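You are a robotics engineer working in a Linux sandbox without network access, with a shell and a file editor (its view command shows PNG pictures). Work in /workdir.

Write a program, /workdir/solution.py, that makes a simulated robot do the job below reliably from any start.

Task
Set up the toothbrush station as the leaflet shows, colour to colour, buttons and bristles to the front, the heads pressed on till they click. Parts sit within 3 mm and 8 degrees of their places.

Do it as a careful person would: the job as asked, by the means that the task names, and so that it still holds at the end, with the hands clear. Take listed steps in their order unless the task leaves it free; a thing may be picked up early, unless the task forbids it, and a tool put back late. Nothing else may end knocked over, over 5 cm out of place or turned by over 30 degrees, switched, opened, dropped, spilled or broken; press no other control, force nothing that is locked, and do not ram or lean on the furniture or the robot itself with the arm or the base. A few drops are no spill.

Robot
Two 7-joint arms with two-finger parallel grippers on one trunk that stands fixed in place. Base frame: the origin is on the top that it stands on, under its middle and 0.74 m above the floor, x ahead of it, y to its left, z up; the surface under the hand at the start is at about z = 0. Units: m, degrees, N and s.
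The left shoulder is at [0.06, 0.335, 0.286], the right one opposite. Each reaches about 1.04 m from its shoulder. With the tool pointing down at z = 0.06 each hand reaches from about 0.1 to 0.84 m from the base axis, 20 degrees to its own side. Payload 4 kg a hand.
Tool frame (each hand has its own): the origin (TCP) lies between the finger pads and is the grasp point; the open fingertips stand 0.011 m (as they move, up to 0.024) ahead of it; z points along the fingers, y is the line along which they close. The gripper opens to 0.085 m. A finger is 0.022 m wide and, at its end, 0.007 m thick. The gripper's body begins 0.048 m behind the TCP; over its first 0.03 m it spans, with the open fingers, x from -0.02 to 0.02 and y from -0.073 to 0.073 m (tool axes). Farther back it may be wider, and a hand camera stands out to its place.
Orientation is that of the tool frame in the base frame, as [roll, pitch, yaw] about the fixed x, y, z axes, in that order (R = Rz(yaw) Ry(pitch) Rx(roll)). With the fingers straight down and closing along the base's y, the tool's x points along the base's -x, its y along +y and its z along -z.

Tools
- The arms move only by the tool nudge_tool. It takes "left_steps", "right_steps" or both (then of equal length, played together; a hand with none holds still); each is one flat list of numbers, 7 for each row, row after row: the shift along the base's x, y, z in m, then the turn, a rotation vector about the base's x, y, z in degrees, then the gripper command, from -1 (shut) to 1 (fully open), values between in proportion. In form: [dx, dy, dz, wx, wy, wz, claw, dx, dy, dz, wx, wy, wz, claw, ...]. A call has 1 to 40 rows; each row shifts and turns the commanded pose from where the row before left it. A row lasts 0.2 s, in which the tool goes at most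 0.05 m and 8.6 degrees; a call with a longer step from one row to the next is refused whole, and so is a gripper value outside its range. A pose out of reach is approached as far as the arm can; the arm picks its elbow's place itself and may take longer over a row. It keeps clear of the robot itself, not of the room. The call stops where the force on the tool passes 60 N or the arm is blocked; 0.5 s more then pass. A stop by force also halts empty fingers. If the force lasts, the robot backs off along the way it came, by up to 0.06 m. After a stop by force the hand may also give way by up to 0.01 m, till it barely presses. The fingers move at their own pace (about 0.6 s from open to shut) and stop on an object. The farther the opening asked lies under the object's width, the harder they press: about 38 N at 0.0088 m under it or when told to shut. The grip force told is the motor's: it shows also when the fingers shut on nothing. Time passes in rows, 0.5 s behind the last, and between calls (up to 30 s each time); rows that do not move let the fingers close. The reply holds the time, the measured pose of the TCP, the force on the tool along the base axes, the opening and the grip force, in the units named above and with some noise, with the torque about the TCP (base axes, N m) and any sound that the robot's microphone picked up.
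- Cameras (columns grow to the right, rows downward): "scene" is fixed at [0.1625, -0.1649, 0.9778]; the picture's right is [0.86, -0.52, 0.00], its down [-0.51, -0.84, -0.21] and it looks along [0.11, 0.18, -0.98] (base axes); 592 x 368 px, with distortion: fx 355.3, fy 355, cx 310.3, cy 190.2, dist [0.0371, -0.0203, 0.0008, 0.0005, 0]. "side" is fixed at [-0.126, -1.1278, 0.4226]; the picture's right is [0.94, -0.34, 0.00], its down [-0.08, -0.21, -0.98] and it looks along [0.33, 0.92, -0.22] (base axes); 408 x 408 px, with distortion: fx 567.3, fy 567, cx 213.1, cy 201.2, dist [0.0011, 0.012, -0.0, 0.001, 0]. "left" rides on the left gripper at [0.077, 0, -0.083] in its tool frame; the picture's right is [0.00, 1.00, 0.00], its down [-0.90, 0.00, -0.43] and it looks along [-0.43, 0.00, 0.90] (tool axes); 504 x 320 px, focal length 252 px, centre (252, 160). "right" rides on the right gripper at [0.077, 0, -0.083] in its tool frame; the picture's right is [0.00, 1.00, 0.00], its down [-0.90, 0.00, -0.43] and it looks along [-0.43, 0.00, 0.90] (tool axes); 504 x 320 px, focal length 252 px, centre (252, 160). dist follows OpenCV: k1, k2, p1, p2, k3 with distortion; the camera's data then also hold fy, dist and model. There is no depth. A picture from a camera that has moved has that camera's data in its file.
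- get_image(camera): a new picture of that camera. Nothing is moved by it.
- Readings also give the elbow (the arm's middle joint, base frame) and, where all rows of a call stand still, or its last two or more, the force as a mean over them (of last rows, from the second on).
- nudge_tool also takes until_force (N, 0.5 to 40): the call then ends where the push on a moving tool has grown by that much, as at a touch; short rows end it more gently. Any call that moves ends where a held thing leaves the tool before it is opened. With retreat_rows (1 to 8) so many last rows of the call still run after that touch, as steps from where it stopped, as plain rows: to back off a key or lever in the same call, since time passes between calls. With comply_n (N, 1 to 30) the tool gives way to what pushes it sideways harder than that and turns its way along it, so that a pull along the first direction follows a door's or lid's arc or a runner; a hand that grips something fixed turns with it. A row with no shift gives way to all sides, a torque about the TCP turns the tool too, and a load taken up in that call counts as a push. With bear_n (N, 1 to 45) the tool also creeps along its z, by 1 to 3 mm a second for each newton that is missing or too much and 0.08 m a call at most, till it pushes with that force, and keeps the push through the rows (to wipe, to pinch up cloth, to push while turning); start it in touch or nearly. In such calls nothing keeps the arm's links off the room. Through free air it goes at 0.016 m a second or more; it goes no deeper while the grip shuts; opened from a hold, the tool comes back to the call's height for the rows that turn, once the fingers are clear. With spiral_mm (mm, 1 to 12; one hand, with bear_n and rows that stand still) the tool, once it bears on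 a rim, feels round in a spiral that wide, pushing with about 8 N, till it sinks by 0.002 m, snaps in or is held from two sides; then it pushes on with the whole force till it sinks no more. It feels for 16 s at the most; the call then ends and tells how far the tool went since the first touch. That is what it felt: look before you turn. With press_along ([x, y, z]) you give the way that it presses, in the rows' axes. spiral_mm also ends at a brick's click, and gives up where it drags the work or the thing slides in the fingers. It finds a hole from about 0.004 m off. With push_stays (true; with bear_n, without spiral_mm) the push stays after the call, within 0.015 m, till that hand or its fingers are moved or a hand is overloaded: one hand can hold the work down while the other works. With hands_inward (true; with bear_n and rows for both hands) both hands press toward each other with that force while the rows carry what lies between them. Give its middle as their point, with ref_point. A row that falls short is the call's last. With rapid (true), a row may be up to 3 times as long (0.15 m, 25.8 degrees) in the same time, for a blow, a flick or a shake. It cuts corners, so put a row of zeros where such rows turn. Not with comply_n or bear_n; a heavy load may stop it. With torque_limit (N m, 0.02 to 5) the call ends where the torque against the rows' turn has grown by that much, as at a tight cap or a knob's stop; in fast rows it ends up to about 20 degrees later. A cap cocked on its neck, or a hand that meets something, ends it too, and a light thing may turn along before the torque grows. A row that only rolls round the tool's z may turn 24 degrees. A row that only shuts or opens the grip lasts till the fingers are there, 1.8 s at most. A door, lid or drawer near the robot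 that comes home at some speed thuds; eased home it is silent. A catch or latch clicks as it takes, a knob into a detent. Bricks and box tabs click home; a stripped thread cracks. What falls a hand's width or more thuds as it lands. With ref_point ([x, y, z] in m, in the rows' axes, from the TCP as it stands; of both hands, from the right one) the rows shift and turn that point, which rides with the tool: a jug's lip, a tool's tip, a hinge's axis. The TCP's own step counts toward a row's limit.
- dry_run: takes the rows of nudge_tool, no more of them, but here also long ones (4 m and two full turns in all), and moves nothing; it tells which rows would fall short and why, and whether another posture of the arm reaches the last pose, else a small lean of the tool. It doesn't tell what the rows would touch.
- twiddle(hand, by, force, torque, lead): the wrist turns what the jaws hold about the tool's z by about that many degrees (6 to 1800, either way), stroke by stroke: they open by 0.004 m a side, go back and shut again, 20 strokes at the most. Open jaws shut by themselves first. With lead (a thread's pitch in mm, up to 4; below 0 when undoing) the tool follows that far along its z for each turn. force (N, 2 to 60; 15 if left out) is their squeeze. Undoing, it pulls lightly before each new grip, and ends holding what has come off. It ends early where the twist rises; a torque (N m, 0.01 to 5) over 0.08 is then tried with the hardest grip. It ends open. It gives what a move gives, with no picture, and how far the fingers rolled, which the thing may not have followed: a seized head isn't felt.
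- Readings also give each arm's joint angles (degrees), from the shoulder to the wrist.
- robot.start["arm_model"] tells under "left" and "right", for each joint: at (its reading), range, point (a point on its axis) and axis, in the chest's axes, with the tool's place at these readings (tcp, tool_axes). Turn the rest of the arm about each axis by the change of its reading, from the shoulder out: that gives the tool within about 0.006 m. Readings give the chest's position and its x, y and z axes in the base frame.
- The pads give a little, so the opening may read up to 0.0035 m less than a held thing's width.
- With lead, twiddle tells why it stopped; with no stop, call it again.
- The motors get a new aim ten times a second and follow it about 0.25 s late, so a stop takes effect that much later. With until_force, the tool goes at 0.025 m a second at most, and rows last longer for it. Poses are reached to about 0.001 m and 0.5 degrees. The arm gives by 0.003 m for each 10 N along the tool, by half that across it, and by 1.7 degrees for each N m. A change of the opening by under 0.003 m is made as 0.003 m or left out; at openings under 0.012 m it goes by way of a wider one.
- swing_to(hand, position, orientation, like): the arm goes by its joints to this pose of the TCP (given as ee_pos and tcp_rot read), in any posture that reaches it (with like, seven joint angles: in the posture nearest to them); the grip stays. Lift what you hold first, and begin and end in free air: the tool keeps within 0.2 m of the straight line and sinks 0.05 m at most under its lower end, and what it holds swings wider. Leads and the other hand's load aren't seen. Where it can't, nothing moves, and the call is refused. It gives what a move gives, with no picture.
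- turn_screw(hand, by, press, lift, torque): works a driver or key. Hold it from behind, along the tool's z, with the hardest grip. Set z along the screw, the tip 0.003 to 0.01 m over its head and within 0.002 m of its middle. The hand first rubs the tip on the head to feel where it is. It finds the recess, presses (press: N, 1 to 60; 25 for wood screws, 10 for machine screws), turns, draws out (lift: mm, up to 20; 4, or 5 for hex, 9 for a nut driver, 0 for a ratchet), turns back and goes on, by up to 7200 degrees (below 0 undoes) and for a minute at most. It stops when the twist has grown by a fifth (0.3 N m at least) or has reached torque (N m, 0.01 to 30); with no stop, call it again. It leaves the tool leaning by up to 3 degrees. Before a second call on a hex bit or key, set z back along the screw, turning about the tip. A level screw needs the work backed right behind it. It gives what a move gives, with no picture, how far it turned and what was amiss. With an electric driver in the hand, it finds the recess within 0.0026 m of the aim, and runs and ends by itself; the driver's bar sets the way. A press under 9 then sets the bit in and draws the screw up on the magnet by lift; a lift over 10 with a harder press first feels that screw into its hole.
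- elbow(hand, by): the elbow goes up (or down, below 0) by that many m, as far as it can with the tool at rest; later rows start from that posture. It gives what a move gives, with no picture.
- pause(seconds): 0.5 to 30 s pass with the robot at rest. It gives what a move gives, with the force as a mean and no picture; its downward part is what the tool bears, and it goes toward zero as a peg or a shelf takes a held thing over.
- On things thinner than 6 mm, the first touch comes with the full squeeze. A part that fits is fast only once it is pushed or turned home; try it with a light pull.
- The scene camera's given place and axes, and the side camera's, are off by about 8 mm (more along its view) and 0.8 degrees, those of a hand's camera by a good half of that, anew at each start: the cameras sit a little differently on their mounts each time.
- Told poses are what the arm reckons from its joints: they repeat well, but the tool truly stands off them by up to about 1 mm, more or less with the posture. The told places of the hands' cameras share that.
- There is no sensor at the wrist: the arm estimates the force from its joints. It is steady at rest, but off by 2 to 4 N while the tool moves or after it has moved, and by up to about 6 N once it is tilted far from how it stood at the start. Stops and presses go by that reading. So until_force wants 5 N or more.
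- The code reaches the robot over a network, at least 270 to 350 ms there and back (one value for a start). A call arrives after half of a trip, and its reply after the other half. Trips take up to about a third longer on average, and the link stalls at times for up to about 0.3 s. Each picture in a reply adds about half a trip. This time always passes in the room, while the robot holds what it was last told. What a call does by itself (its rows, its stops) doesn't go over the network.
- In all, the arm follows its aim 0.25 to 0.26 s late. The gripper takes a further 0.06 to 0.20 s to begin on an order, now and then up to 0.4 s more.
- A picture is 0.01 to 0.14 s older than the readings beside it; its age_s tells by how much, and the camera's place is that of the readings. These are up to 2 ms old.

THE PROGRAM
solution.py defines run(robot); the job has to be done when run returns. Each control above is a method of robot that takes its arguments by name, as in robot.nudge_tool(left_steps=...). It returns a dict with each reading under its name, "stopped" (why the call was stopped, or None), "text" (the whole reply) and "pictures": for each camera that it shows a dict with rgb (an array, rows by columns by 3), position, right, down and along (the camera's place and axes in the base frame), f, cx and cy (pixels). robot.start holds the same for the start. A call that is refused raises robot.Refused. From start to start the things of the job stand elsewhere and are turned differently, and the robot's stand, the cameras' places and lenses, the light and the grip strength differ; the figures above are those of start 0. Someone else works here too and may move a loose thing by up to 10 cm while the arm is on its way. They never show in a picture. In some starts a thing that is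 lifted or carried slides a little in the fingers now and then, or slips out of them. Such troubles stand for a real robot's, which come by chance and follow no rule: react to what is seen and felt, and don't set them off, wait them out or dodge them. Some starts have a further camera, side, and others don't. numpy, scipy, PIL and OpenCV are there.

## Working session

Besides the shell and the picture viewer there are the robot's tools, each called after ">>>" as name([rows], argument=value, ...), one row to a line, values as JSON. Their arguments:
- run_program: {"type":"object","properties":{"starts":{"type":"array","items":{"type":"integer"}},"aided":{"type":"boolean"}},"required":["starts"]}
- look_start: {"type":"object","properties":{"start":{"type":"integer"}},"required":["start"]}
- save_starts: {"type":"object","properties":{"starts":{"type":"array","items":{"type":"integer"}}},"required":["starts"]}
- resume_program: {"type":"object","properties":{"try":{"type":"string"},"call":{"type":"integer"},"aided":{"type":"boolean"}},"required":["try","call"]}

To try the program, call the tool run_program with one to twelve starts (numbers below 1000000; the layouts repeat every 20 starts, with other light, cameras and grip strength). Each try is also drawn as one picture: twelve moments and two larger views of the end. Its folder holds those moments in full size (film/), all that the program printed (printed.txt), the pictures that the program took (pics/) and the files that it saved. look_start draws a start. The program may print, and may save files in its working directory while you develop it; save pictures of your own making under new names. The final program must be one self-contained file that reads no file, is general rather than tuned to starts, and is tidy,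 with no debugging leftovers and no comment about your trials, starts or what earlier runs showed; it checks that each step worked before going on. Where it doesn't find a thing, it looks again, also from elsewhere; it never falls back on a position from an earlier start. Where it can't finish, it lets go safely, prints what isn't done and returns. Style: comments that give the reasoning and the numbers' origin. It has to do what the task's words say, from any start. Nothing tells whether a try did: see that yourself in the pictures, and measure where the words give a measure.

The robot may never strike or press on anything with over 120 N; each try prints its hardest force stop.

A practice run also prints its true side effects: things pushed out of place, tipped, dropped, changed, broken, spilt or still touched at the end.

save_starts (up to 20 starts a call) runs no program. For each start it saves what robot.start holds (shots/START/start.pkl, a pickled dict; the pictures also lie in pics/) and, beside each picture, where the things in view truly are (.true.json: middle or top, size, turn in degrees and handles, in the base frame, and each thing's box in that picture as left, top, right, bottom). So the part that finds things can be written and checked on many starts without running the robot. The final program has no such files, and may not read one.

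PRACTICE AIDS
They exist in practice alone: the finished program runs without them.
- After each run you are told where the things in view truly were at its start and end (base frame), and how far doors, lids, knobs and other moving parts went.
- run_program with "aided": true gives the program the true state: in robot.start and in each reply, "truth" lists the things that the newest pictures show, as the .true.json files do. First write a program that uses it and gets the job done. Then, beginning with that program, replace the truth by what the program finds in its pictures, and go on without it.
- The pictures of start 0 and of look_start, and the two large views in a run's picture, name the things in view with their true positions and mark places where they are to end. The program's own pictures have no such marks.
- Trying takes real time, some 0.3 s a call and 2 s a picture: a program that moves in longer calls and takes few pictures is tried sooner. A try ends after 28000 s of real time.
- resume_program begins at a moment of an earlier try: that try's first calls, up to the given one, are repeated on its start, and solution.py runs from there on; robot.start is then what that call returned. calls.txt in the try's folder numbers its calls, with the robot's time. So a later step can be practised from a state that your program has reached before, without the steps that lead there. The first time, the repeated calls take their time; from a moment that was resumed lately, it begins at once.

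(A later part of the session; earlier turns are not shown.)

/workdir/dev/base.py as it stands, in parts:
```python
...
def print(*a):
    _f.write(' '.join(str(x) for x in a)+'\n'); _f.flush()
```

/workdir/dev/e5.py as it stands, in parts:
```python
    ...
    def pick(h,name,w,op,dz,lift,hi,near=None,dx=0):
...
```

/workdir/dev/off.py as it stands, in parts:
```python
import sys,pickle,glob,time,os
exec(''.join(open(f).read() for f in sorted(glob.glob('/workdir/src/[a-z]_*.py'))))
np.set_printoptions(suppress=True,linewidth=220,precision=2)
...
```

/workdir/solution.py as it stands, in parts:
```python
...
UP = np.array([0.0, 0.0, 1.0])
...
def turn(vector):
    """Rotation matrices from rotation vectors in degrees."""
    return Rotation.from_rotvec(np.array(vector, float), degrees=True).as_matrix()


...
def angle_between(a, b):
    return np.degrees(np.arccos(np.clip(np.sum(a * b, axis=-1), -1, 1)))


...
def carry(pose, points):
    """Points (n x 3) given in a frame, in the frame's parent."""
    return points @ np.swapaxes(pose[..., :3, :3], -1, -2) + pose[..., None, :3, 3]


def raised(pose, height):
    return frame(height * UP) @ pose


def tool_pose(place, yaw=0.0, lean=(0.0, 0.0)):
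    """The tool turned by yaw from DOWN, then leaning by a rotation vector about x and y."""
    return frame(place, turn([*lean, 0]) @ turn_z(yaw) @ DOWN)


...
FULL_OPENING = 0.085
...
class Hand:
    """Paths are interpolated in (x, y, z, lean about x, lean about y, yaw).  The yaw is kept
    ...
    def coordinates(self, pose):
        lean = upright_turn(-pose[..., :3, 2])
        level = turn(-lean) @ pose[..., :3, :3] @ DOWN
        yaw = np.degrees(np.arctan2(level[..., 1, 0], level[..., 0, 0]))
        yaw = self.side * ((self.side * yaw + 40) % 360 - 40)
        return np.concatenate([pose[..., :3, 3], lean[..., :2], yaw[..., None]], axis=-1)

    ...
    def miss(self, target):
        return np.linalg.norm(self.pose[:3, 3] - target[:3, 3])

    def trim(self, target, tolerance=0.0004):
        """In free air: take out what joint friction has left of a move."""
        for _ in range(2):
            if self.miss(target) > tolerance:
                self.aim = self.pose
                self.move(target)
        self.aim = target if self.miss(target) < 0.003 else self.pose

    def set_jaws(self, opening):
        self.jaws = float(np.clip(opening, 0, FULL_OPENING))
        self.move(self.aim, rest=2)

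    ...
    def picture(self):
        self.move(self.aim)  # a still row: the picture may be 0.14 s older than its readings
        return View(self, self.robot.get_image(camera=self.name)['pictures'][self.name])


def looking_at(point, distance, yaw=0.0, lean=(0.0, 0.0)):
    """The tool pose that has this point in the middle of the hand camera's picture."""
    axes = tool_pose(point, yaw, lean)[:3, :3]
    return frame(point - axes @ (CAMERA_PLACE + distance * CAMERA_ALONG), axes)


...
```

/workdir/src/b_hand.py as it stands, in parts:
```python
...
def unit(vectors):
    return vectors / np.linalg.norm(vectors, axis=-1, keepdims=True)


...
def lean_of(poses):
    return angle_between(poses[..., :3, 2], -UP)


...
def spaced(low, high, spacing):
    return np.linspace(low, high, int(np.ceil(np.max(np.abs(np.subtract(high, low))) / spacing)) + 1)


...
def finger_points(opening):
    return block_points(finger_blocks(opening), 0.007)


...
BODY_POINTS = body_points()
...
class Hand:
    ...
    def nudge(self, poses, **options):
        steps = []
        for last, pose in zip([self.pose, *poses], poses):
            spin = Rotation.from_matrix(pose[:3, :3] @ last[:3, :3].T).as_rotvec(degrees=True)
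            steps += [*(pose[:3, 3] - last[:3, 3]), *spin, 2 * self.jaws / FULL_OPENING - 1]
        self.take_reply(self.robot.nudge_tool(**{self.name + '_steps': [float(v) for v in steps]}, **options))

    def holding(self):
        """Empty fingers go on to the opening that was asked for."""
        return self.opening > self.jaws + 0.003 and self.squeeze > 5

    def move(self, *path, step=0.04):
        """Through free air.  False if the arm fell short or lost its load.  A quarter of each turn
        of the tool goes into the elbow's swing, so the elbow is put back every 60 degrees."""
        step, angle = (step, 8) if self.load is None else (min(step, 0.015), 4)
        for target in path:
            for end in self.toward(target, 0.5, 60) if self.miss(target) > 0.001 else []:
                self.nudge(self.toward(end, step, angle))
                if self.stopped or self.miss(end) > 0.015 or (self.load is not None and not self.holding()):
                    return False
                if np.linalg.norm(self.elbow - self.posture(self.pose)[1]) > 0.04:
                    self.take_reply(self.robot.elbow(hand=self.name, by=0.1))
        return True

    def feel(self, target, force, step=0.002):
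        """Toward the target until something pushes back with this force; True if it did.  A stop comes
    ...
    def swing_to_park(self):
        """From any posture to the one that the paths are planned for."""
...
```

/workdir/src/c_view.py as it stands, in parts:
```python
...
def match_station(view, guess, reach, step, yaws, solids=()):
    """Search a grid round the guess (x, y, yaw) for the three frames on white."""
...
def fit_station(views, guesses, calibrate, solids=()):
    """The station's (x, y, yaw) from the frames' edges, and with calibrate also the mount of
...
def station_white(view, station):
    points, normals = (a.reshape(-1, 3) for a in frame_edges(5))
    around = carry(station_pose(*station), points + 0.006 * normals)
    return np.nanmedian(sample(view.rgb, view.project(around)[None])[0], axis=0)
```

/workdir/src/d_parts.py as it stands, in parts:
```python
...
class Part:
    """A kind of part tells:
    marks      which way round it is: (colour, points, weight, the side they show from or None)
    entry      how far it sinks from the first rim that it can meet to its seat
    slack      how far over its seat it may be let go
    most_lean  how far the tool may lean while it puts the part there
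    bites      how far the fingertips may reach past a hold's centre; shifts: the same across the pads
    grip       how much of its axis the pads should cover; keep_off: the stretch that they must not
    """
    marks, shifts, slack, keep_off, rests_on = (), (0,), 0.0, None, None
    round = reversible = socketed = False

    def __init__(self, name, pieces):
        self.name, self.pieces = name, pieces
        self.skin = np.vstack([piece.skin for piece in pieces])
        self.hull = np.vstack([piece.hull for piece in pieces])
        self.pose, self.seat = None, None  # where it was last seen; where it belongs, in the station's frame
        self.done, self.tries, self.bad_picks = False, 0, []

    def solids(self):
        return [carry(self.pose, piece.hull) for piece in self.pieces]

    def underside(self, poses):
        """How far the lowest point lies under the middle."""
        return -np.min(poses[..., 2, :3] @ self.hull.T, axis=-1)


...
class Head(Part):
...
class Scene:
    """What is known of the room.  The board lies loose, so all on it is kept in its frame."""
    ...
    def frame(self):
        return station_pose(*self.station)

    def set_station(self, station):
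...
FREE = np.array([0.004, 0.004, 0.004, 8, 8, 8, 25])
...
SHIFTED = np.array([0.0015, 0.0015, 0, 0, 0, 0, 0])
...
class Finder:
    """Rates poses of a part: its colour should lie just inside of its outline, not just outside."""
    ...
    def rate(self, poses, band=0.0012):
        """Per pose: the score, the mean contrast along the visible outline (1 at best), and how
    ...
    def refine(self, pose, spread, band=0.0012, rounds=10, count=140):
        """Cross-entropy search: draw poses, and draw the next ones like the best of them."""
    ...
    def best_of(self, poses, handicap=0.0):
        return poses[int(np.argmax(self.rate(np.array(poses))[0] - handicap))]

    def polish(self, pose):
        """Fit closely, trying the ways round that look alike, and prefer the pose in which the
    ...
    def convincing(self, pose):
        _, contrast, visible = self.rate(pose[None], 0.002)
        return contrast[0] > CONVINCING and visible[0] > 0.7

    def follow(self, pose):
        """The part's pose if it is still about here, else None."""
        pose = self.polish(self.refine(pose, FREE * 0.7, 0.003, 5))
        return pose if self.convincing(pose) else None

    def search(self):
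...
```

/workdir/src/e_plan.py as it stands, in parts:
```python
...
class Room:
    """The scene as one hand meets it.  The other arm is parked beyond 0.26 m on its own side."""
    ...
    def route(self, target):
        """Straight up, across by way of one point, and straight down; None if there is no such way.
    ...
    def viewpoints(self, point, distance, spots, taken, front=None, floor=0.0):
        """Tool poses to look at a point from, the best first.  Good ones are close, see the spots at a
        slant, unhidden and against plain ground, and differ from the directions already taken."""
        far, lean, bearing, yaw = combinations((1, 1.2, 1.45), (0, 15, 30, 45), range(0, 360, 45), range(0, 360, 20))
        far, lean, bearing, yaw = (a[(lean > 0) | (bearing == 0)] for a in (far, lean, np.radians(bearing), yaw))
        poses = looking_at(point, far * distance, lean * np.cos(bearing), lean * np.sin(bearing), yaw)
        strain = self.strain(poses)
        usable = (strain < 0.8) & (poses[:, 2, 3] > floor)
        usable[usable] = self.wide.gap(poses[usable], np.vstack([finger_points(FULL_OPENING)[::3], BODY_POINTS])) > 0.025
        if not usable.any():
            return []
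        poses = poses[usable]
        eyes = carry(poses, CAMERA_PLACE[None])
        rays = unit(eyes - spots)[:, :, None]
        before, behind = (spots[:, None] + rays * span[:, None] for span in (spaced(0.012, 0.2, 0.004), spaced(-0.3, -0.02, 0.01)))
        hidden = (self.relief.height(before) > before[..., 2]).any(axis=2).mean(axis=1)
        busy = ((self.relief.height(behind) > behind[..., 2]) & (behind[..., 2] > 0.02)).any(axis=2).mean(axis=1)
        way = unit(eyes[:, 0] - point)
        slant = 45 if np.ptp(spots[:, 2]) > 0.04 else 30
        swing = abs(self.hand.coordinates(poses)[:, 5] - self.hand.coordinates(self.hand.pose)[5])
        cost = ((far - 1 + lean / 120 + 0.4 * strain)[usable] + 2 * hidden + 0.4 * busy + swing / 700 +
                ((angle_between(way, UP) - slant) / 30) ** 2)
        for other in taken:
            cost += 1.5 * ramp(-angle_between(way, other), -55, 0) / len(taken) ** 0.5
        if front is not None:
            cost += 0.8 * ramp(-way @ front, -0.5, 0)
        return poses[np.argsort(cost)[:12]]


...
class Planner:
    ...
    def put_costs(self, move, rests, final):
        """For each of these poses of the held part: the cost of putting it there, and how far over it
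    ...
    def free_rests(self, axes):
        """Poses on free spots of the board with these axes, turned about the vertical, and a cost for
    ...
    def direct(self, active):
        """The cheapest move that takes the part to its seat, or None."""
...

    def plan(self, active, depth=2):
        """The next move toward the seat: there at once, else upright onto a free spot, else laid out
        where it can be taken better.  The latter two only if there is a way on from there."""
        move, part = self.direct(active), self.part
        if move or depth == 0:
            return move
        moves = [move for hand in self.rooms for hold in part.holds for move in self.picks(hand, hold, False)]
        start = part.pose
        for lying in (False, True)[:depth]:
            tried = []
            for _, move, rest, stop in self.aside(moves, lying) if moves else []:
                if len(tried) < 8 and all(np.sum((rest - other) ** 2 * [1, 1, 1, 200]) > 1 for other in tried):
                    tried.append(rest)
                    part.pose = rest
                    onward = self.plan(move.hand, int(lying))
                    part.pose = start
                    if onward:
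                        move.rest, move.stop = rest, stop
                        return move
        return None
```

```bash
cd /workdir; cat > src/f_job.py <<'E'
# ---------------------------------------------------------------------------------------------
# The job
# ---------------------------------------------------------------------------------------------
class Setback(Exception):
    """A step did not work.  The part is looked for anew and tried again."""


class Job:
    MOST_TRIES = 10  # for each part

    def __init__(self, robot):
        self.hands = [Hand(robot, 'left'), Hand(robot, 'right')]
        self.scene = Scene()
        self.active = None  # the one hand that is away from its park

    # ----- getting about -----
    def use(self, hand):
        if hand is not self.active:
            self.park()
        self.active = hand

    def park(self):
        hand = self.active
        if hand is not None:
            path = [hand.park] if self.scene.station is None else Room(self.scene, hand).route(hand.park)
            if path is None or not hand.move(*path):
                hand.swing_to_park()
        self.active = None

    def travel(self, hand, target, without=()):
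        self.use(hand)
        path = Room(self.scene, hand, without).route(target)
        return path is not None and hand.move(*path)

    def back_off(self, part):
        """Straight up, until the fingers are over the part, or over anything if it is lost."""
        hand = self.active
        top = 0.2 if part.pose is None else carry(part.pose, part.hull)[:, 2].max()
        lowest = carry(hand.pose, finger_points(hand.jaws))[:, 2].min()
        hand.move(raised(hand.pose, max(0.0, top + 0.015 - lowest)), step=0.02)

    # ----- looking -----
    def calibrate(self, hand, guess, turns):
        """Seen from four sides, the station's frames tell its place and the camera's mount apart."""
        self.use(hand)
        bearing = np.degrees(np.arctan2(*(guess[:2] - hand.shoulder[:2])[::-1]))
        views = []
        for shift, distance, twist in zip((0.07, 0, -0.07, 0), (0.27, 0.29, 0.30, 0.29), turns):
            point = [guess[0], guess[1] + shift * hand.side, STATION_TOP]
            hand.move(looking_at(point, distance, yaw=180 + bearing + twist * hand.side))
            views.append(hand.picture())
        matches = [match_station(view, guess, 0.024, 0.001, (-4, -2, 0, 2, 4)) for view in views]
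        good = [(view, station) for view, (score, station) in zip(views, matches) if score > 0.3]
        if len(good) < 3:
            return None, views
        hand.white = np.median([station_white(*pair) for pair in good], axis=0)
        station, count = fit_station(*zip(*good), calibrate=True)
        return station if count > 150 else None, views  # of 108 edge points in each picture

    def survey(self, hand, x=0.25, lean=-15):
        """Two pictures from over all things, which together show this hand's half of the table."""
        self.use(hand)
        views = []
        for y in (0.28, 0.05):
            hand.move(looking_at([x, y * hand.side, 0], 0.43, lean_y=lean))
            views.append(hand.picture())
        return views

    def get_bearings(self):
        """Find the station, calibrate both cameras on it and find the parts; False without a station."""
        views, stations = [], []
        for hand in self.hands:
            hand.swing_to_park()
        for hand in self.hands[::-1]:
            for x, lean, turns in ((0.25, -15, (135, 45, -45, -135)), (0.35, -25, (110, 20, -70, -140)),
                                   (0.2, 0, (140, 70, -20, -110))):
                overview = self.survey(hand, x, lean)
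                guess = stations[0] if stations else max(
                    (match_station(view, np.array([0.3, 0, 0]), 0.2, 0.004, range(-30, 31, 6)) for view in overview),
                    key=lambda match: match[0])[1]
                station, close = self.calibrate(hand, guess, turns)
                if station is not None:
                    break
            else:
                return False
            stations.append(station)
            views += overview + close[::2]
        self.scene.set_station(np.mean(stations, axis=0))
        for part in self.scene.parts:
            part.pose = Finder(self.scene, part, views).search()
            if part.stand is not None and part.pose is not None and part.pose[2, 2] > 0.95:
                self.scene.stands.append(part.stand + (np.linalg.inv(self.scene.frame) @ part.pose)[:3, 3] * [1, 1, 0])
        return True

    def look(self, part, point, distance, taken, floor=0.0):
        """Two pictures of a point, from other directions than those taken (which it adds to)."""
        spots = point[None] if part.pose is None else carry(part.pose, np.outer(spaced(-0.5, 0.9, 0.3), UP) * part.hull[:, 2].max())
        front = -part.pose[:3, 0] if part.pose is not None and not part.round else None
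        near = self.hands[0] if point[1] > 0 else self.hands[1]
        hands = [self.active or near] if abs(point[1]) < 0.16 else []
        views = []
        for hand in hands + [near]:
            for _ in range(2 - len(views)):
                seeing = Room(self.scene, hand, [part]).viewpoints(point, distance, spots, taken, None if views else front, floor)
                if any(self.travel(hand, pose) for pose in seeing[:4]):
                    hand.set_jaws(FULL_OPENING)
                    views.append(hand.picture())
                    taken.append(unit(views[-1].eye - point))
        return views

    def notice_changes(self, views, but):
        """Other parts may have been moved; they are in the way where they are now."""
        for part in self.scene.parts:
            if part is not but and not part.done:
                finder = Finder(self.scene, part, views)
                if part.pose is None or finder.gone(part.pose):
                    found = finder.search()
                    part.pose = part.pose if found is None else found

    def search(self, part, around):
        """Look for a lost part in ever wider circles, from over all things."""
        x, y = self.scene.station[:2]
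        places = [around[:2], around[:2]] + [(x + dx, y + dy) for dx in (-0.08, 0.1, -0.17) for dy in (0.2, 0, -0.2, 0.4, -0.4)]
        taken = []
        for number, place in enumerate(places[:2] + sorted(places[2:], key=lambda p: np.linalg.norm(p - around[:2]))):
            views = self.look(part, np.r_[place, 0.02], 0.33, taken if number < 2 else [], floor=0.21)
            pose = Finder(self.scene, part, views).search() if views else None
            if pose is not None:
                return pose
        return None

    def locate(self, part):
        """Find the part's pose in two close pictures; False if it is nowhere to be seen."""
        taken, goal = [], self.scene.goal(part)
        for _ in range(5):
            if part.pose is None:
                part.pose, taken = self.search(part, part.last_seen), []
            if part.pose is None:
                return False
            part.last_seen = part.pose[:3, 3]
            views = self.look(part, part.last_seen, 0.19 + 0.7 * part.hull[:, 2].max(), taken)
            finder = Finder(self.scene, part, views)
            starts = [part.pose] + [raised(goal, Head.CLICK)] * (isinstance(part, Head) and self.on_its_axis(part))
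            part.pose = finder.find(starts) if views else None
            self.notice_changes(views, but=part)
            if part.pose is not None and len(views) > 1 and np.linalg.norm(part.pose[:3, 3] - part.last_seen) < 0.03:
                return True
        return False

    def follow_station(self, view):
        """Measure the station again, with this hand in this posture: its errors then cancel."""
        scene, solids = self.scene, self.scene.solids()
        score, guess = match_station(view, scene.station, 0.006, 0.001, (-2, 0, 2), solids)
        if score < 0.25:
            far_score, far_guess = match_station(view, scene.station, 0.11, 0.003, range(-20, 21, 4), solids)
            if far_score > max(0.2, 2 * score):
                score, guess = match_station(view, far_guess, 0.004, 0.001, (-2, 0, 2), solids)
        if score > 0.1:
            station, count = fit_station([view], [guess], False, solids)
            if count >= 25:
                scene.set_station(station)

    # ----- judging -----
    def offset(self, part):
        return np.linalg.inv(self.scene.goal(part)) @ part.pose

    def on_its_axis(self, part):
        offset = self.offset(part)
        return np.linalg.norm(offset[:2, 3]) < 0.005 and abs(offset[2, 3]) < 0.014 and offset[2, 2] > 0.98

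    def in_place(self, part):
        """Socket, hole and shaft centre a part and a socket squares it, so what is left to see is that
        it is all the way down (half a head's click) and faces the front."""
        offset = self.offset(part)
        return self.on_its_axis(part) and offset[2, 3] < Head.CLICK / 2 and (part.round or offset[0, 0] > 0.93)

    # ----- handling -----
    def grasp(self, part, move, look=True):
        hand = move.hand
        self.use(hand)
        hand.set_jaws(move.opening)
        lowest = carry(move.pick, finger_points(move.opening))[:, 2].min()
        height = carry(part.pose, part.hull)[:, 2].max() + 0.02 - lowest
        if not self.travel(hand, raised(move.pick, height)):
            part.bad_picks.append(move.pick)
            raise Setback('the hand did not get over it')
        if look:  # the last look is by the hand that takes it, as late as can be
            finder = Finder(self.scene, part, [hand.picture()])
            pose = finder.refine(part.pose, SHIFTED, rounds=6)
            shift = pose[:3, 3] - part.pose[:3, 3]
            if finder.gone(pose, 0.3) or np.linalg.norm(shift) > 0.005:
                raise Setback('it is no longer where it was')
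            if finder.rate(pose[None])[2][0] > 0.3:
                part.pose, move.pick = pose, frame(shift) @ move.pick
        hand.trim(raised(move.pick, height - 0.012))
        touched = hand.feel(move.pick, 8, step=0.004)
        if touched and hand.miss(move.pick) < 0.003:  # the fingertips are on the ground
            move.pick = raised(move.pick, hand.pose[2, 3] - move.pick[2, 3] + 0.001)
        elif touched:
            part.bad_picks.append(move.pick)
            raise Setback('the fingers met something on the way down')
        if not hand.trim(move.pick):
            part.bad_picks.append(move.pick)
            raise Setback('the arm fell short')
        hand.set_jaws(move.hold.width - 0.01)  # 9 mm under the width gives the full squeeze
        if not hand.holding() or abs(hand.opening - move.hold.width) > (0.003 if move.final else 0.006):
            hand.set_jaws(move.opening)
            part.bad_picks.append(move.pick)
            raise Setback('the fingers did not close on it as they should')
        # The pads centre and square the part; in their plane it stays as it lay.
        error = np.linalg.inv(move.grip) @ np.linalg.inv(part.pose) @ hand.pose
        roll = Rotation.from_matrix(error[:3, :3]).as_rotvec(degrees=True)
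        move.grip = move.grip @ frame(error[:3, 3] * [1, 0, 1], turn(roll * [0, 1, 0]))
        hand.load = carry(np.linalg.inv(move.grip), part.skin[::7])

    def check_hold(self, part, move):
        """Keep the held part's pose up to date; a Setback if it has left the fingers."""
        hand = move.hand
        part.pose = hand.pose @ np.linalg.inv(move.grip)
        part.last_seen = part.pose[:3, 3]
        if not hand.holding():
            part.over_seat = np.linalg.norm(self.offset(part)[:2, 3]) < 0.012
            hand.load, part.pose = None, None
            hand.set_jaws(move.release)
            raise Setback('it slipped out of the fingers')

    def release(self, part, move):
        part.pose = move.hand.pose @ np.linalg.inv(move.grip)
        move.hand.load = None
        move.hand.set_jaws(move.release)
        self.back_off(part)

    def carry_over(self, part, move, height):
        arrived = self.travel(move.hand, raised(move.rest @ move.grip, height), without=[part])
        self.check_hold(part, move)
        return arrived

    def set_down(self, part, move):
        """Onto a free spot, until it is borne."""
        if self.carry_over(part, move, move.stop + 0.012):
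            move.hand.feel(raised(move.rest @ move.grip, -0.008), 6, step=0.0015)
            self.check_hold(part, move)
            self.release(part, move)
            return True
        return False

    def put_away(self, part, move, start):
        """Get rid of a part that can't go on: onto a free spot, else back, else just down."""
        rest, stop = Planner(self.scene, [move.hand], part).way_out(move)
        for move.rest, move.stop in ([] if rest is None else [(rest, stop)]) + [(start, 0.0)]:
            if self.set_down(part, move):
                return
        move.hand.feel(raised(move.hand.pose, -0.3), 6, step=0.004)
        self.release(part, move)

    def insert(self, part, move):
        """Look, then lower the part past the rim or the shaft's tip; False if it would not go."""
        hand, scene = move.hand, self.scene
        relative = np.linalg.inv(scene.frame) @ move.rest
        for _ in range(3):
            if not self.carry_over(part, move, part.entry + 0.008):
                return False
            view = hand.picture()
            self.follow_station(view)
            move.rest = scene.frame @ relative
            self.follow_load(part, move, view)
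            place = move.rest @ move.grip
            hand.trim(raised(place, part.entry + 0.005))
            self.check_hold(part, move)
            rim = (part.entry + max(move.stop, Head.CLICK * isinstance(part, Head))) / 2
            hand.feel(raised(place, -0.006), 7)
            self.check_hold(part, move)
            if hand.pose[2, 3] - place[2, 3] > rim:
                hand.nudge([hand.pose] * 2, bear_n=10, spiral_mm=5, press_along=[0, 0, -1])
                self.check_hold(part, move)
            if hand.pose[2, 3] - place[2, 3] < rim:
                return True
        return False

    def follow_load(self, part, move, view):
        pass

    def press(self, part, move):
        """Press a head home.  That takes up to 45 N, under which the arm gives by 14 mm."""
        hand = move.hand
        hand.feel(raised(move.rest @ move.grip, -0.018), 38)
        if 'snap' not in hand.heard and 'click' not in hand.heard and hand.holding():
            hand.nudge([hand.pose] * 10, bear_n=45, press_along=[0, 0, -1])

    def ring_is_on(self, ring):
        """A ring hardly shows on a handle of its colour, but the fingers feel it."""
        ring.pose, ring.over_seat = self.scene.goal(ring), False
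        move = Planner(self.scene, self.hands, ring).direct(self.active)
        try:
            if move is not None:
                self.grasp(ring, move, look=False)
                self.release(ring, move)
                return True
        except Setback:
            self.back_off(ring)
        ring.pose = None
        return False

    def advance(self, part):
        """One look at a part and, unless it is in its place, one move."""
        if part.pose is None and part.over_seat:
            if isinstance(part, Ring):
                part.done = self.ring_is_on(part)
                return
            part.pose, part.over_seat = self.scene.goal(part), False
        if not self.locate(part):
            part.done = isinstance(part, Ring) and self.ring_is_on(part)
            part.tries += 3  # the search has been long
            raise Setback('it was not to be seen')
        if self.in_place(part):
            part.done = True
            return
        move, start = Planner(self.scene, self.hands, part).plan(self.active), part.pose
        if move is None:
            part.tries += 2
            raise Setback('there is no room for the fingers')
        on_shaft = isinstance(part, Head) and move.final and self.on_its_axis(part)
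        self.grasp(part, move)
        if on_shaft:  # never lifted, for it may be fast enough to take the handle along
            move.hand.trim(raised(move.rest @ move.grip, start[2, 3] - move.rest[2, 3]))
        elif not (self.insert if move.final else self.set_down)(part, move):
            part.bad_picks.append(move.pick)
            self.put_away(part, move, start)
            raise Setback('it did not get there')
        if move.final:
            if isinstance(part, Head):
                self.press(part, move)
            self.release(part, move)
            # A ring that was held all the way down the shaft is captive; the rest get a look.
            part.pose, part.done = self.scene.goal(part), isinstance(part, Ring)

    def complete(self, part):
        while not part.done and part.tries < self.MOST_TRIES:
            part.tries += 1
            try:
                self.advance(part)
            except Setback as setback:
                print(f'{part.name}: {setback}')
                if self.active is not None:
                    self.back_off(part)

    def run(self):
        if not self.get_bearings():
            return ['the station was not found']
        for part in self.scene.parts:  # in the leaflet's order
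            if part.rests_on is None or part.rests_on.done:
                self.complete(part)
        return [part.name for part in self.scene.parts if not part.done]


def run(robot):
    job = Job(robot)
    missing = job.run()
    job.park()
    print('Not done: ' + ', '.join(missing) if missing else 'The station is set up.')
E
python3 - <<'E'
s=open('/workdir/src/d_parts.py').read()
s=s.replace("marks, shifts, slack, keep_off, rests_on = (), (0,), 0.0, None, None","marks, shifts, slack, keep_off, stand, rests_on = (), (0,), 0.0, None, None, None")
s=s.replace("""        self.pose, self.seat = None, None  # where it was last seen; where it belongs, in the station's frame
""","""        self.pose, self.seat = None, None  # None while it is lost; its place in the station's frame
        self.last_seen, self.over_seat = np.array([0.25, 0.0, 0.0]), False
""")
s=s.replace('''    def follow(self, pose):
        """The part's pose if it is still about here, else None."""
        pose = self.polish(self.refine(pose, FREE * 0.7, 0.003, 5))
        return pose if self.convincing(pose) else None
''','''    def gone(self, pose, enough=0.8):
        """Whether the pictures show enough of this place to tell that the part isn't there."""
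        _, contrast, visible = self.rate(pose[None], 0.003)
        return contrast[0] < 0.3 and visible[0] > enough

    def find(self, starts):
        """The part's pose near one of these, or elsewhere if that fits clearly better; else None."""
        poses = [self.polish(self.refine(start, FREE * 0.7, 0.003, 5)) for start in starts]
        poses = [pose for pose in poses if self.convincing(pose)]
        other = self.search()
        if other is None or not poses:
            return self.best_of(poses) if poses else other
        return self.best_of(poses + [other], np.r_[np.zeros(len(poses)), 0.1 * len(self.views)])
''')
open('/workdir/src/d_parts.py','w').write(s)
s=open('/workdir/src/e_plan.py').read()
s=s.replace("np.vstack([finger_points(FULL_OPENING)[::3], BODY_POINTS])) > 0.025","points) > 0.025").replace("        usable = (strain < 0.8) & (poses[:, 2, 3] > floor)\n","        usable = (strain < 0.8) & (poses[:, 2, 3] > floor)\n        points = np.vstack([finger_points(FULL_OPENING)[::3], finger_points(0.03)[::3], BODY_POINTS])\n")
s=s.replace('''    def plan(self, active''','''    def way_out(self, move):
        """Where the hand can put down what it holds, as it now hangs: (pose, stop) or (None, None)."""
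        rests, crowding = self.free_rests(self.part.pose[:3, :3])
        cost, stop = self.put_costs(move, rests, False)
        best = np.argmin(cost + crowding) if np.isfinite(cost).any() else None
        return (None, None) if best is None else (rests[best], stop[best])

    def plan(self, active''')
open('/workdir/src/e_plan.py','w').write(s)
E
cat > dev/dbg.py <<'E'


# ======================= development wrapper (never in the final file) =======================
import pickle, time, traceback
CFG = {}
#CFG#
_log = open('log.txt', 'w', buffering=1); _T = {}; _S = dict(n=0, clock=0, pics=0, t0=time.time()); _keep = []
def _f(a, k=1e3, d=1): return '[' + ' '.join(f'{v:.{d}f}' for v in np.ravel(a) * k) + ']'
def L(*a): print(f"{_S['n']}|{_S['clock']:.0f}s", *a, file=_log)
_USUAL = ('force on the tool changed by as much',)
class _Robot:
    def __init__(s, r): s.r, s.start, s.Refused = r, r.start, r.Refused; _T['t'] = r.start.get('truth', [])
    def __getattr__(s, name):
        def call(**k):
            try: rep = getattr(s.r, name)(**k)
            except s.r.Refused as e: L('!! REFUSED', name, e); raise
            _S['n'] += 1; _S['clock'] = rep.get('clock', _S['clock']) or _S['clock']; _S['pics'] += name == 'get_image'
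            if rep.get('truth'): _T['t'] = rep['truth']
            txt = rep.get('text', '')
            odd = [l for l in txt.splitlines() if any(w in l for w in ('leant', 'blocked', 'heard', 'out of reach', 'left the tool', 'spiral', 'felt', 'sank', 'short', 'itself'))]
            if rep.get('stopped') and not any(u in rep['stopped'] for u in _USUAL): odd.append('STOP ' + rep['stopped'])
            if odd: L('!' if 'heard: snap' not in odd[0] else ' ', name, ' / '.join(dict.fromkeys(odd))[:260])
            if 'left_elbow' in rep and name != 'get_image':
                _S['elbow'] = max(_S.get('elbow', 0), rep['left_elbow'][1]); _S['rep'] = rep
            if name == 'elbow': _S['el'] = _S.get('el', 0) + 1
            if CFG.get('verbose') and name != 'get_image':
                h = k.get('hand') or ('left' if 'left_steps' in k else 'right')
                L('   ', name, h[0], _f(rep[h + '_ee_pos'], 1e3, 0), _f(rep[h + '_joint angles'], 1, 0), _f(rep[h + '_force'], 1, 0))
            return rep
        return call
def _truth(part, pose):
    n = 'sonic brush head' if isinstance(part, Head) else 'sand timer' if isinstance(part, Timer) else part.name.replace(' ', ' brush ')
    ts = [t for t in _T['t'] if t['name'] == n]
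    if pose is None or not ts: return ''
    c = pose[:3, 3] - pose[:3, 0] * .0035 * isinstance(part, Head)
    t = min(ts, key=lambda t: np.linalg.norm(t['centre'] - c))
    return f" err{_f(c - t['centre'])} true t{t['tilt']} y{t['yaw']}"
def _p(part, pose=None):
    pose = part.pose if pose is None else pose
    if pose is None: return 'None'
    return f"{_f(pose[:3, 3], 1e3, 0)} t{angle_between(pose[:3, 2], UP):.0f}" + ('' if part.round else f" y{np.degrees(np.arctan2(pose[1, 0], pose[0, 0])):.0f}") + _truth(part, pose)
def _nm(p): return p.name.replace('head for the ', 'HEAD ')
def _wrap(cls, name, after=None, before=None):
    old = getattr(cls, name)
    def new(s, *a, **k):
        if before: before(s, *a, **k)
        r = old(s, *a, **k)
        if after: after(s, r, *a, **k)
        return r
    setattr(cls, name, new)
def _find(s, r, starts):
    q = s.rate(r[None], .002) if r is not None else None
    L('find', _nm(s.part), s.views[0].hand.name[0], _p(s.part, r) if r is not None else 'None', f'c{q[1][0]:.2f} v{q[2][0]:.1f}' if q else '')
def _plan(s, m, active, depth=2):
    if depth == 2:
        if m is None: L('! plan None')
        else: L('plan', f"{m.hand.name[0]} hold{s.part.holds.index(m.hold)} {'final' if m.final else 'ASIDE ' + _f(m.rest[:3, 3], 1e3, 0) + ' t%.0f' % angle_between(m.rest[:3, 2], UP)} lean {lean_of(m.pick):.0f}>{lean_of(m.rest @ m.grip):.0f} yaw {m.hand.coordinates(m.pick)[5]:.0f} cost {getattr(m, 'total', m.cost):.1f} stop {m.stop * 1e3:.0f}")
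def _load0(s, part, move, view):
    _S['g0'] = move.grip.copy()
    if CFG.get('keep'): _keep.append(dict(kind='load', part=part.name, view=_pack(view), grip=move.grip.copy(), truth=_T['t'], station=s.scene.station.copy(), poses=[p.pose for p in s.scene.parts], stands=s.scene.stands))
def _pack(v): return dict(rgb=v.raw, told=v.told, tool=v.tool, opening=v.opening, focal=v.focal, centre=v.centre, mount=v.hand.mount, white=v.hand.white, hand=v.hand.name)
def _load(s, r, part, move, view):
    d = np.linalg.inv(move.grip) @ _S['g0'] if True else 0
    ch = move.hand.pose @ np.linalg.inv(move.grip); ch0 = move.hand.pose @ np.linalg.inv(_S['g0'])
    L('load', _p(part, ch0), '' if np.allclose(ch, ch0) else '=> ' + _p(part, ch), 'S', _f(s.scene.station[:2]), f'{s.scene.station[2]:.1f}')
def _ins(s, r, part, move): L('insert' if r else '! insert FAILED', 'off', _f(move.hand.pose[:3, 3] - (move.rest @ move.grip)[:3, 3]), 'F', _f(_S['rep'][move.hand.name + '_force'], 1, 0))
def _prs(s, r, part, move): L('press', 'off', _f(move.hand.pose[:3, 3] - (move.rest @ move.grip)[:3, 3]), 'F', _f(_S['rep'][move.hand.name + '_force'], 1, 0))
def _bear(s, r):
    L('bearings', r, s.scene.station, *[_f(h.mount) + _f(h.white, 1, 0) for h in s.hands])
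    for p in s.scene.parts: L('  first', _nm(p), _p(p))
def _fnd0(s, starts):
    if CFG.get('keep'): _keep.append(dict(kind='find', part=s.part.name, views=[_pack(v) for v in s.views], starts=starts, truth=_T['t'], station=_S['job'].scene.station.copy(), poses=[p.pose for p in _S['job'].scene.parts], stands=_S['job'].scene.stands))
_wrap(View, '__init__', lambda s, r, hand, pic: setattr(s, 'raw', np.asarray(pic['rgb'])))
_wrap(Finder, 'find', _find, _fnd0); _wrap(Planner, 'plan', _plan); _wrap(Job, 'follow_load', _load, _load0); _wrap(Job, 'insert', _ins); _wrap(Job, 'press', _prs)
_wrap(Job, 'get_bearings', _bear); _wrap(Job, '__init__', lambda s, r, robot: _S.update(job=s))
_wrap(Job, 'grasp', lambda s, r, part, move, look=True: L('grasp', f'w{move.hand.opening * 1e3:.1f} F{move.hand.squeeze:.0f}', _p(part)))
_wrap(Job, 'search', lambda s, r, part, around: L('! search', _nm(part), _p(part, r) if r is not None else None))
_wrap(Job, 'ring_is_on', lambda s, r, ring: L('! ring_is_on', r))
_wrap(Room, 'route', lambda s, r, target: r is None and L('! no route', s.hand.name, _f(s.hand.coordinates(s.hand.pose), 1, 2), _f(s.hand.coordinates(target), 1, 2)))
_wrap(Hand, 'move', lambda s, r, *path, **k: r or L('! move failed', s.name, _f(s.coordinates(s.pose), 1, 2), _f(s.coordinates(path[-1]), 1, 2), _f(_S['rep'][s.name + '_joint angles'], 1, 0)))
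_wrap(Setback, '__init__', lambda s, r, why: L('! SETBACK', why))
def _chg0(s, views, but): _S['poses'] = [p.pose for p in s.scene.parts]
def _chg(s, r, views, but):
    for p, q in zip(s.scene.parts, _S['poses']):
        if p.pose is not q and (q is None or np.linalg.norm(p.pose[:3, 3] - q[:3, 3]) > .004): L('! changed', _nm(p), _p(p), 'was', None if q is None else _f(q[:3, 3], 1e3, 0))
_wrap(Job, 'notice_changes', _chg, _chg0)
if CFG.get('drops'):  # own test drops: {part name: share of the way}, by opening the jaws once
    _old_carry = Job.carry_over
    def _carry(s, part, move, height):
        todo = CFG['drops']; key = next((k for k in todo if k in _nm(part) and (('HEAD' in k) == isinstance(part, Head))), None)
        if key:
            share = todo.pop(key); hand = move.hand; path = Room(s.scene, hand, [part]).route(raised(move.rest @ move.grip, height))
            if share < 0: share = np.random.default_rng(int(abs(hand.mount[0]) * 1e9)+len(todo)).uniform(0, 1)
            q = np.array([hand.coordinates(p) for p in [hand.pose] + path]); d = np.r_[0, np.cumsum(np.linalg.norm(np.diff(q[:, :3], axis=0), axis=1))]
            at = tool_pose([np.interp(share * d[-1], d, c) for c in q.T])
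            hand.move(*[p for p, x in zip(path, d[1:]) if x < share * d[-1]], at); j = hand.jaws; hand.set_jaws(move.release + .004); hand.nudge([hand.pose] * 4)
            L('! TEST DROP', _nm(part), f'{share:.2f}', _f(hand.pose[:3, 3], 1e3, 0)); s.check_hold(part, move)
        return _old_carry(s, part, move, height)
    Job.carry_over = _carry
_run = run
def run(robot):
    try: _run(_Robot(robot))
    except Exception: L('!! CRASH', traceback.format_exc()); print('CRASH')
    j = _S['job']
    L('end', f"pics {_S['pics']} elbows {_S.get('el')} max elbow y-wall {_S['elbow'] - (j.scene.wall or 0):.3f} real {time.time() - _S['t0']:.0f}s cpu {time.process_time():.0f}")
    if _keep: pickle.dump(_keep, open('keep.pkl', 'wb'))
E
cat > dev/mk.sh <<'E'
#!/bin/bash
# mk.sh [python dict]: dev build; mk.sh final: final build
cd /workdir
python3 - "$1" <<'P'
import glob,sys
s='\n\n'.join(open(f).read().rstrip('\n')+'\n' for f in sorted(glob.glob('src/[a-z]_*.py')))
if sys.argv[1]!='final': s+=open('dev/dbg.py').read().replace('#CFG#','CFG = '+(sys.argv[1] or '{}'))
open('solution.py','w').write(s); compile(s,'solution.py','exec')
P
E
chmod +x dev/mk.sh; dev/mk.sh "dict(keep=1,verbose=1)"; wc solution.py; python3 -m pyflakes solution.py 2>&1 | head
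```

```text
 1604 10406 87345 solution.py
python3.13: No module named pyflakes
```

>>> run_program(starts=[0], aided=true)

```text
start 0: the program ran to its end; ended at 731 s after 407 calls; force stops 0; side effects: none; picture: runs/013_start0/film.png
truly, at the start (base frame, m): blue brush handle middle [0.37, 0.09, 0.084], turned -90.0 degrees; blue brush ring middle [0.153, 0.085, 0.005], turned -23.0 degrees; orange brush handle middle [0.37, 0.22, 0.084], turned -90.0 degrees; orange brush ring middle [0.194, -0.071, 0.014], turned -56.0 degrees; pink brush handle middle [0.37, 0.155, 0.084], turned -90.0 degrees; pink brush ring middle [0.201, -0.131, 0.014], turned 56.0 degrees; sand timer middle [0.247, -0.215, 0.047], turned 74.0 degrees; sonic brush head middle [0.362, -0.235, 0.044], turned -90.0 degrees; sonic brush head middle [0.362, -0.295, 0.044], turned -90.0 degrees; sonic brush head middle [0.362, -0.355, 0.044], turned -90.0 degrees; toothbrush leaflet middle [0.58, 0.029, 0.133], turned -87.0 degrees; toothbrush station middle [0.3, -0.07, 0.021], turned -90.0 degrees; green work board middle [0.31, -0.07, 0.012], turned -90.0 degrees
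truly, at the end (base frame, m): blue brush handle middle [0.3, -0.002, 0.092], turned -90.0 degrees; blue brush ring middle [0.301, -0.002, 0.148], turned -24.0 degrees; orange brush handle middle [0.3, -0.054, 0.092], turned -89.0 degrees; orange brush ring middle [0.3, -0.054, 0.148], turned -56.0 degrees; pink brush handle middle [0.3, -0.106, 0.092], turned -90.0 degrees; pink brush ring middle [0.301, -0.106, 0.148], turned 56.0 degrees; sand timer middle [0.247, -0.215, 0.047], turned 74.0 degrees; sonic brush head middle [0.362, -0.235, 0.044], turned -90.0 degrees; sonic brush head middle [0.362, -0.295, 0.044], turned -90.0 degrees; sonic brush head middle [0.362, -0.355, 0.044], turned -90.0 degrees; toothbrush station middle [0.3, -0.07, 0.021], turned -90.0 degrees; green work board middle [0.31, -0.07, 0.012], turned -90.0 degrees; toothbrush leaflet middle [0.58, 0.029, 0.133], turned -87.0 degrees
CRASH
```

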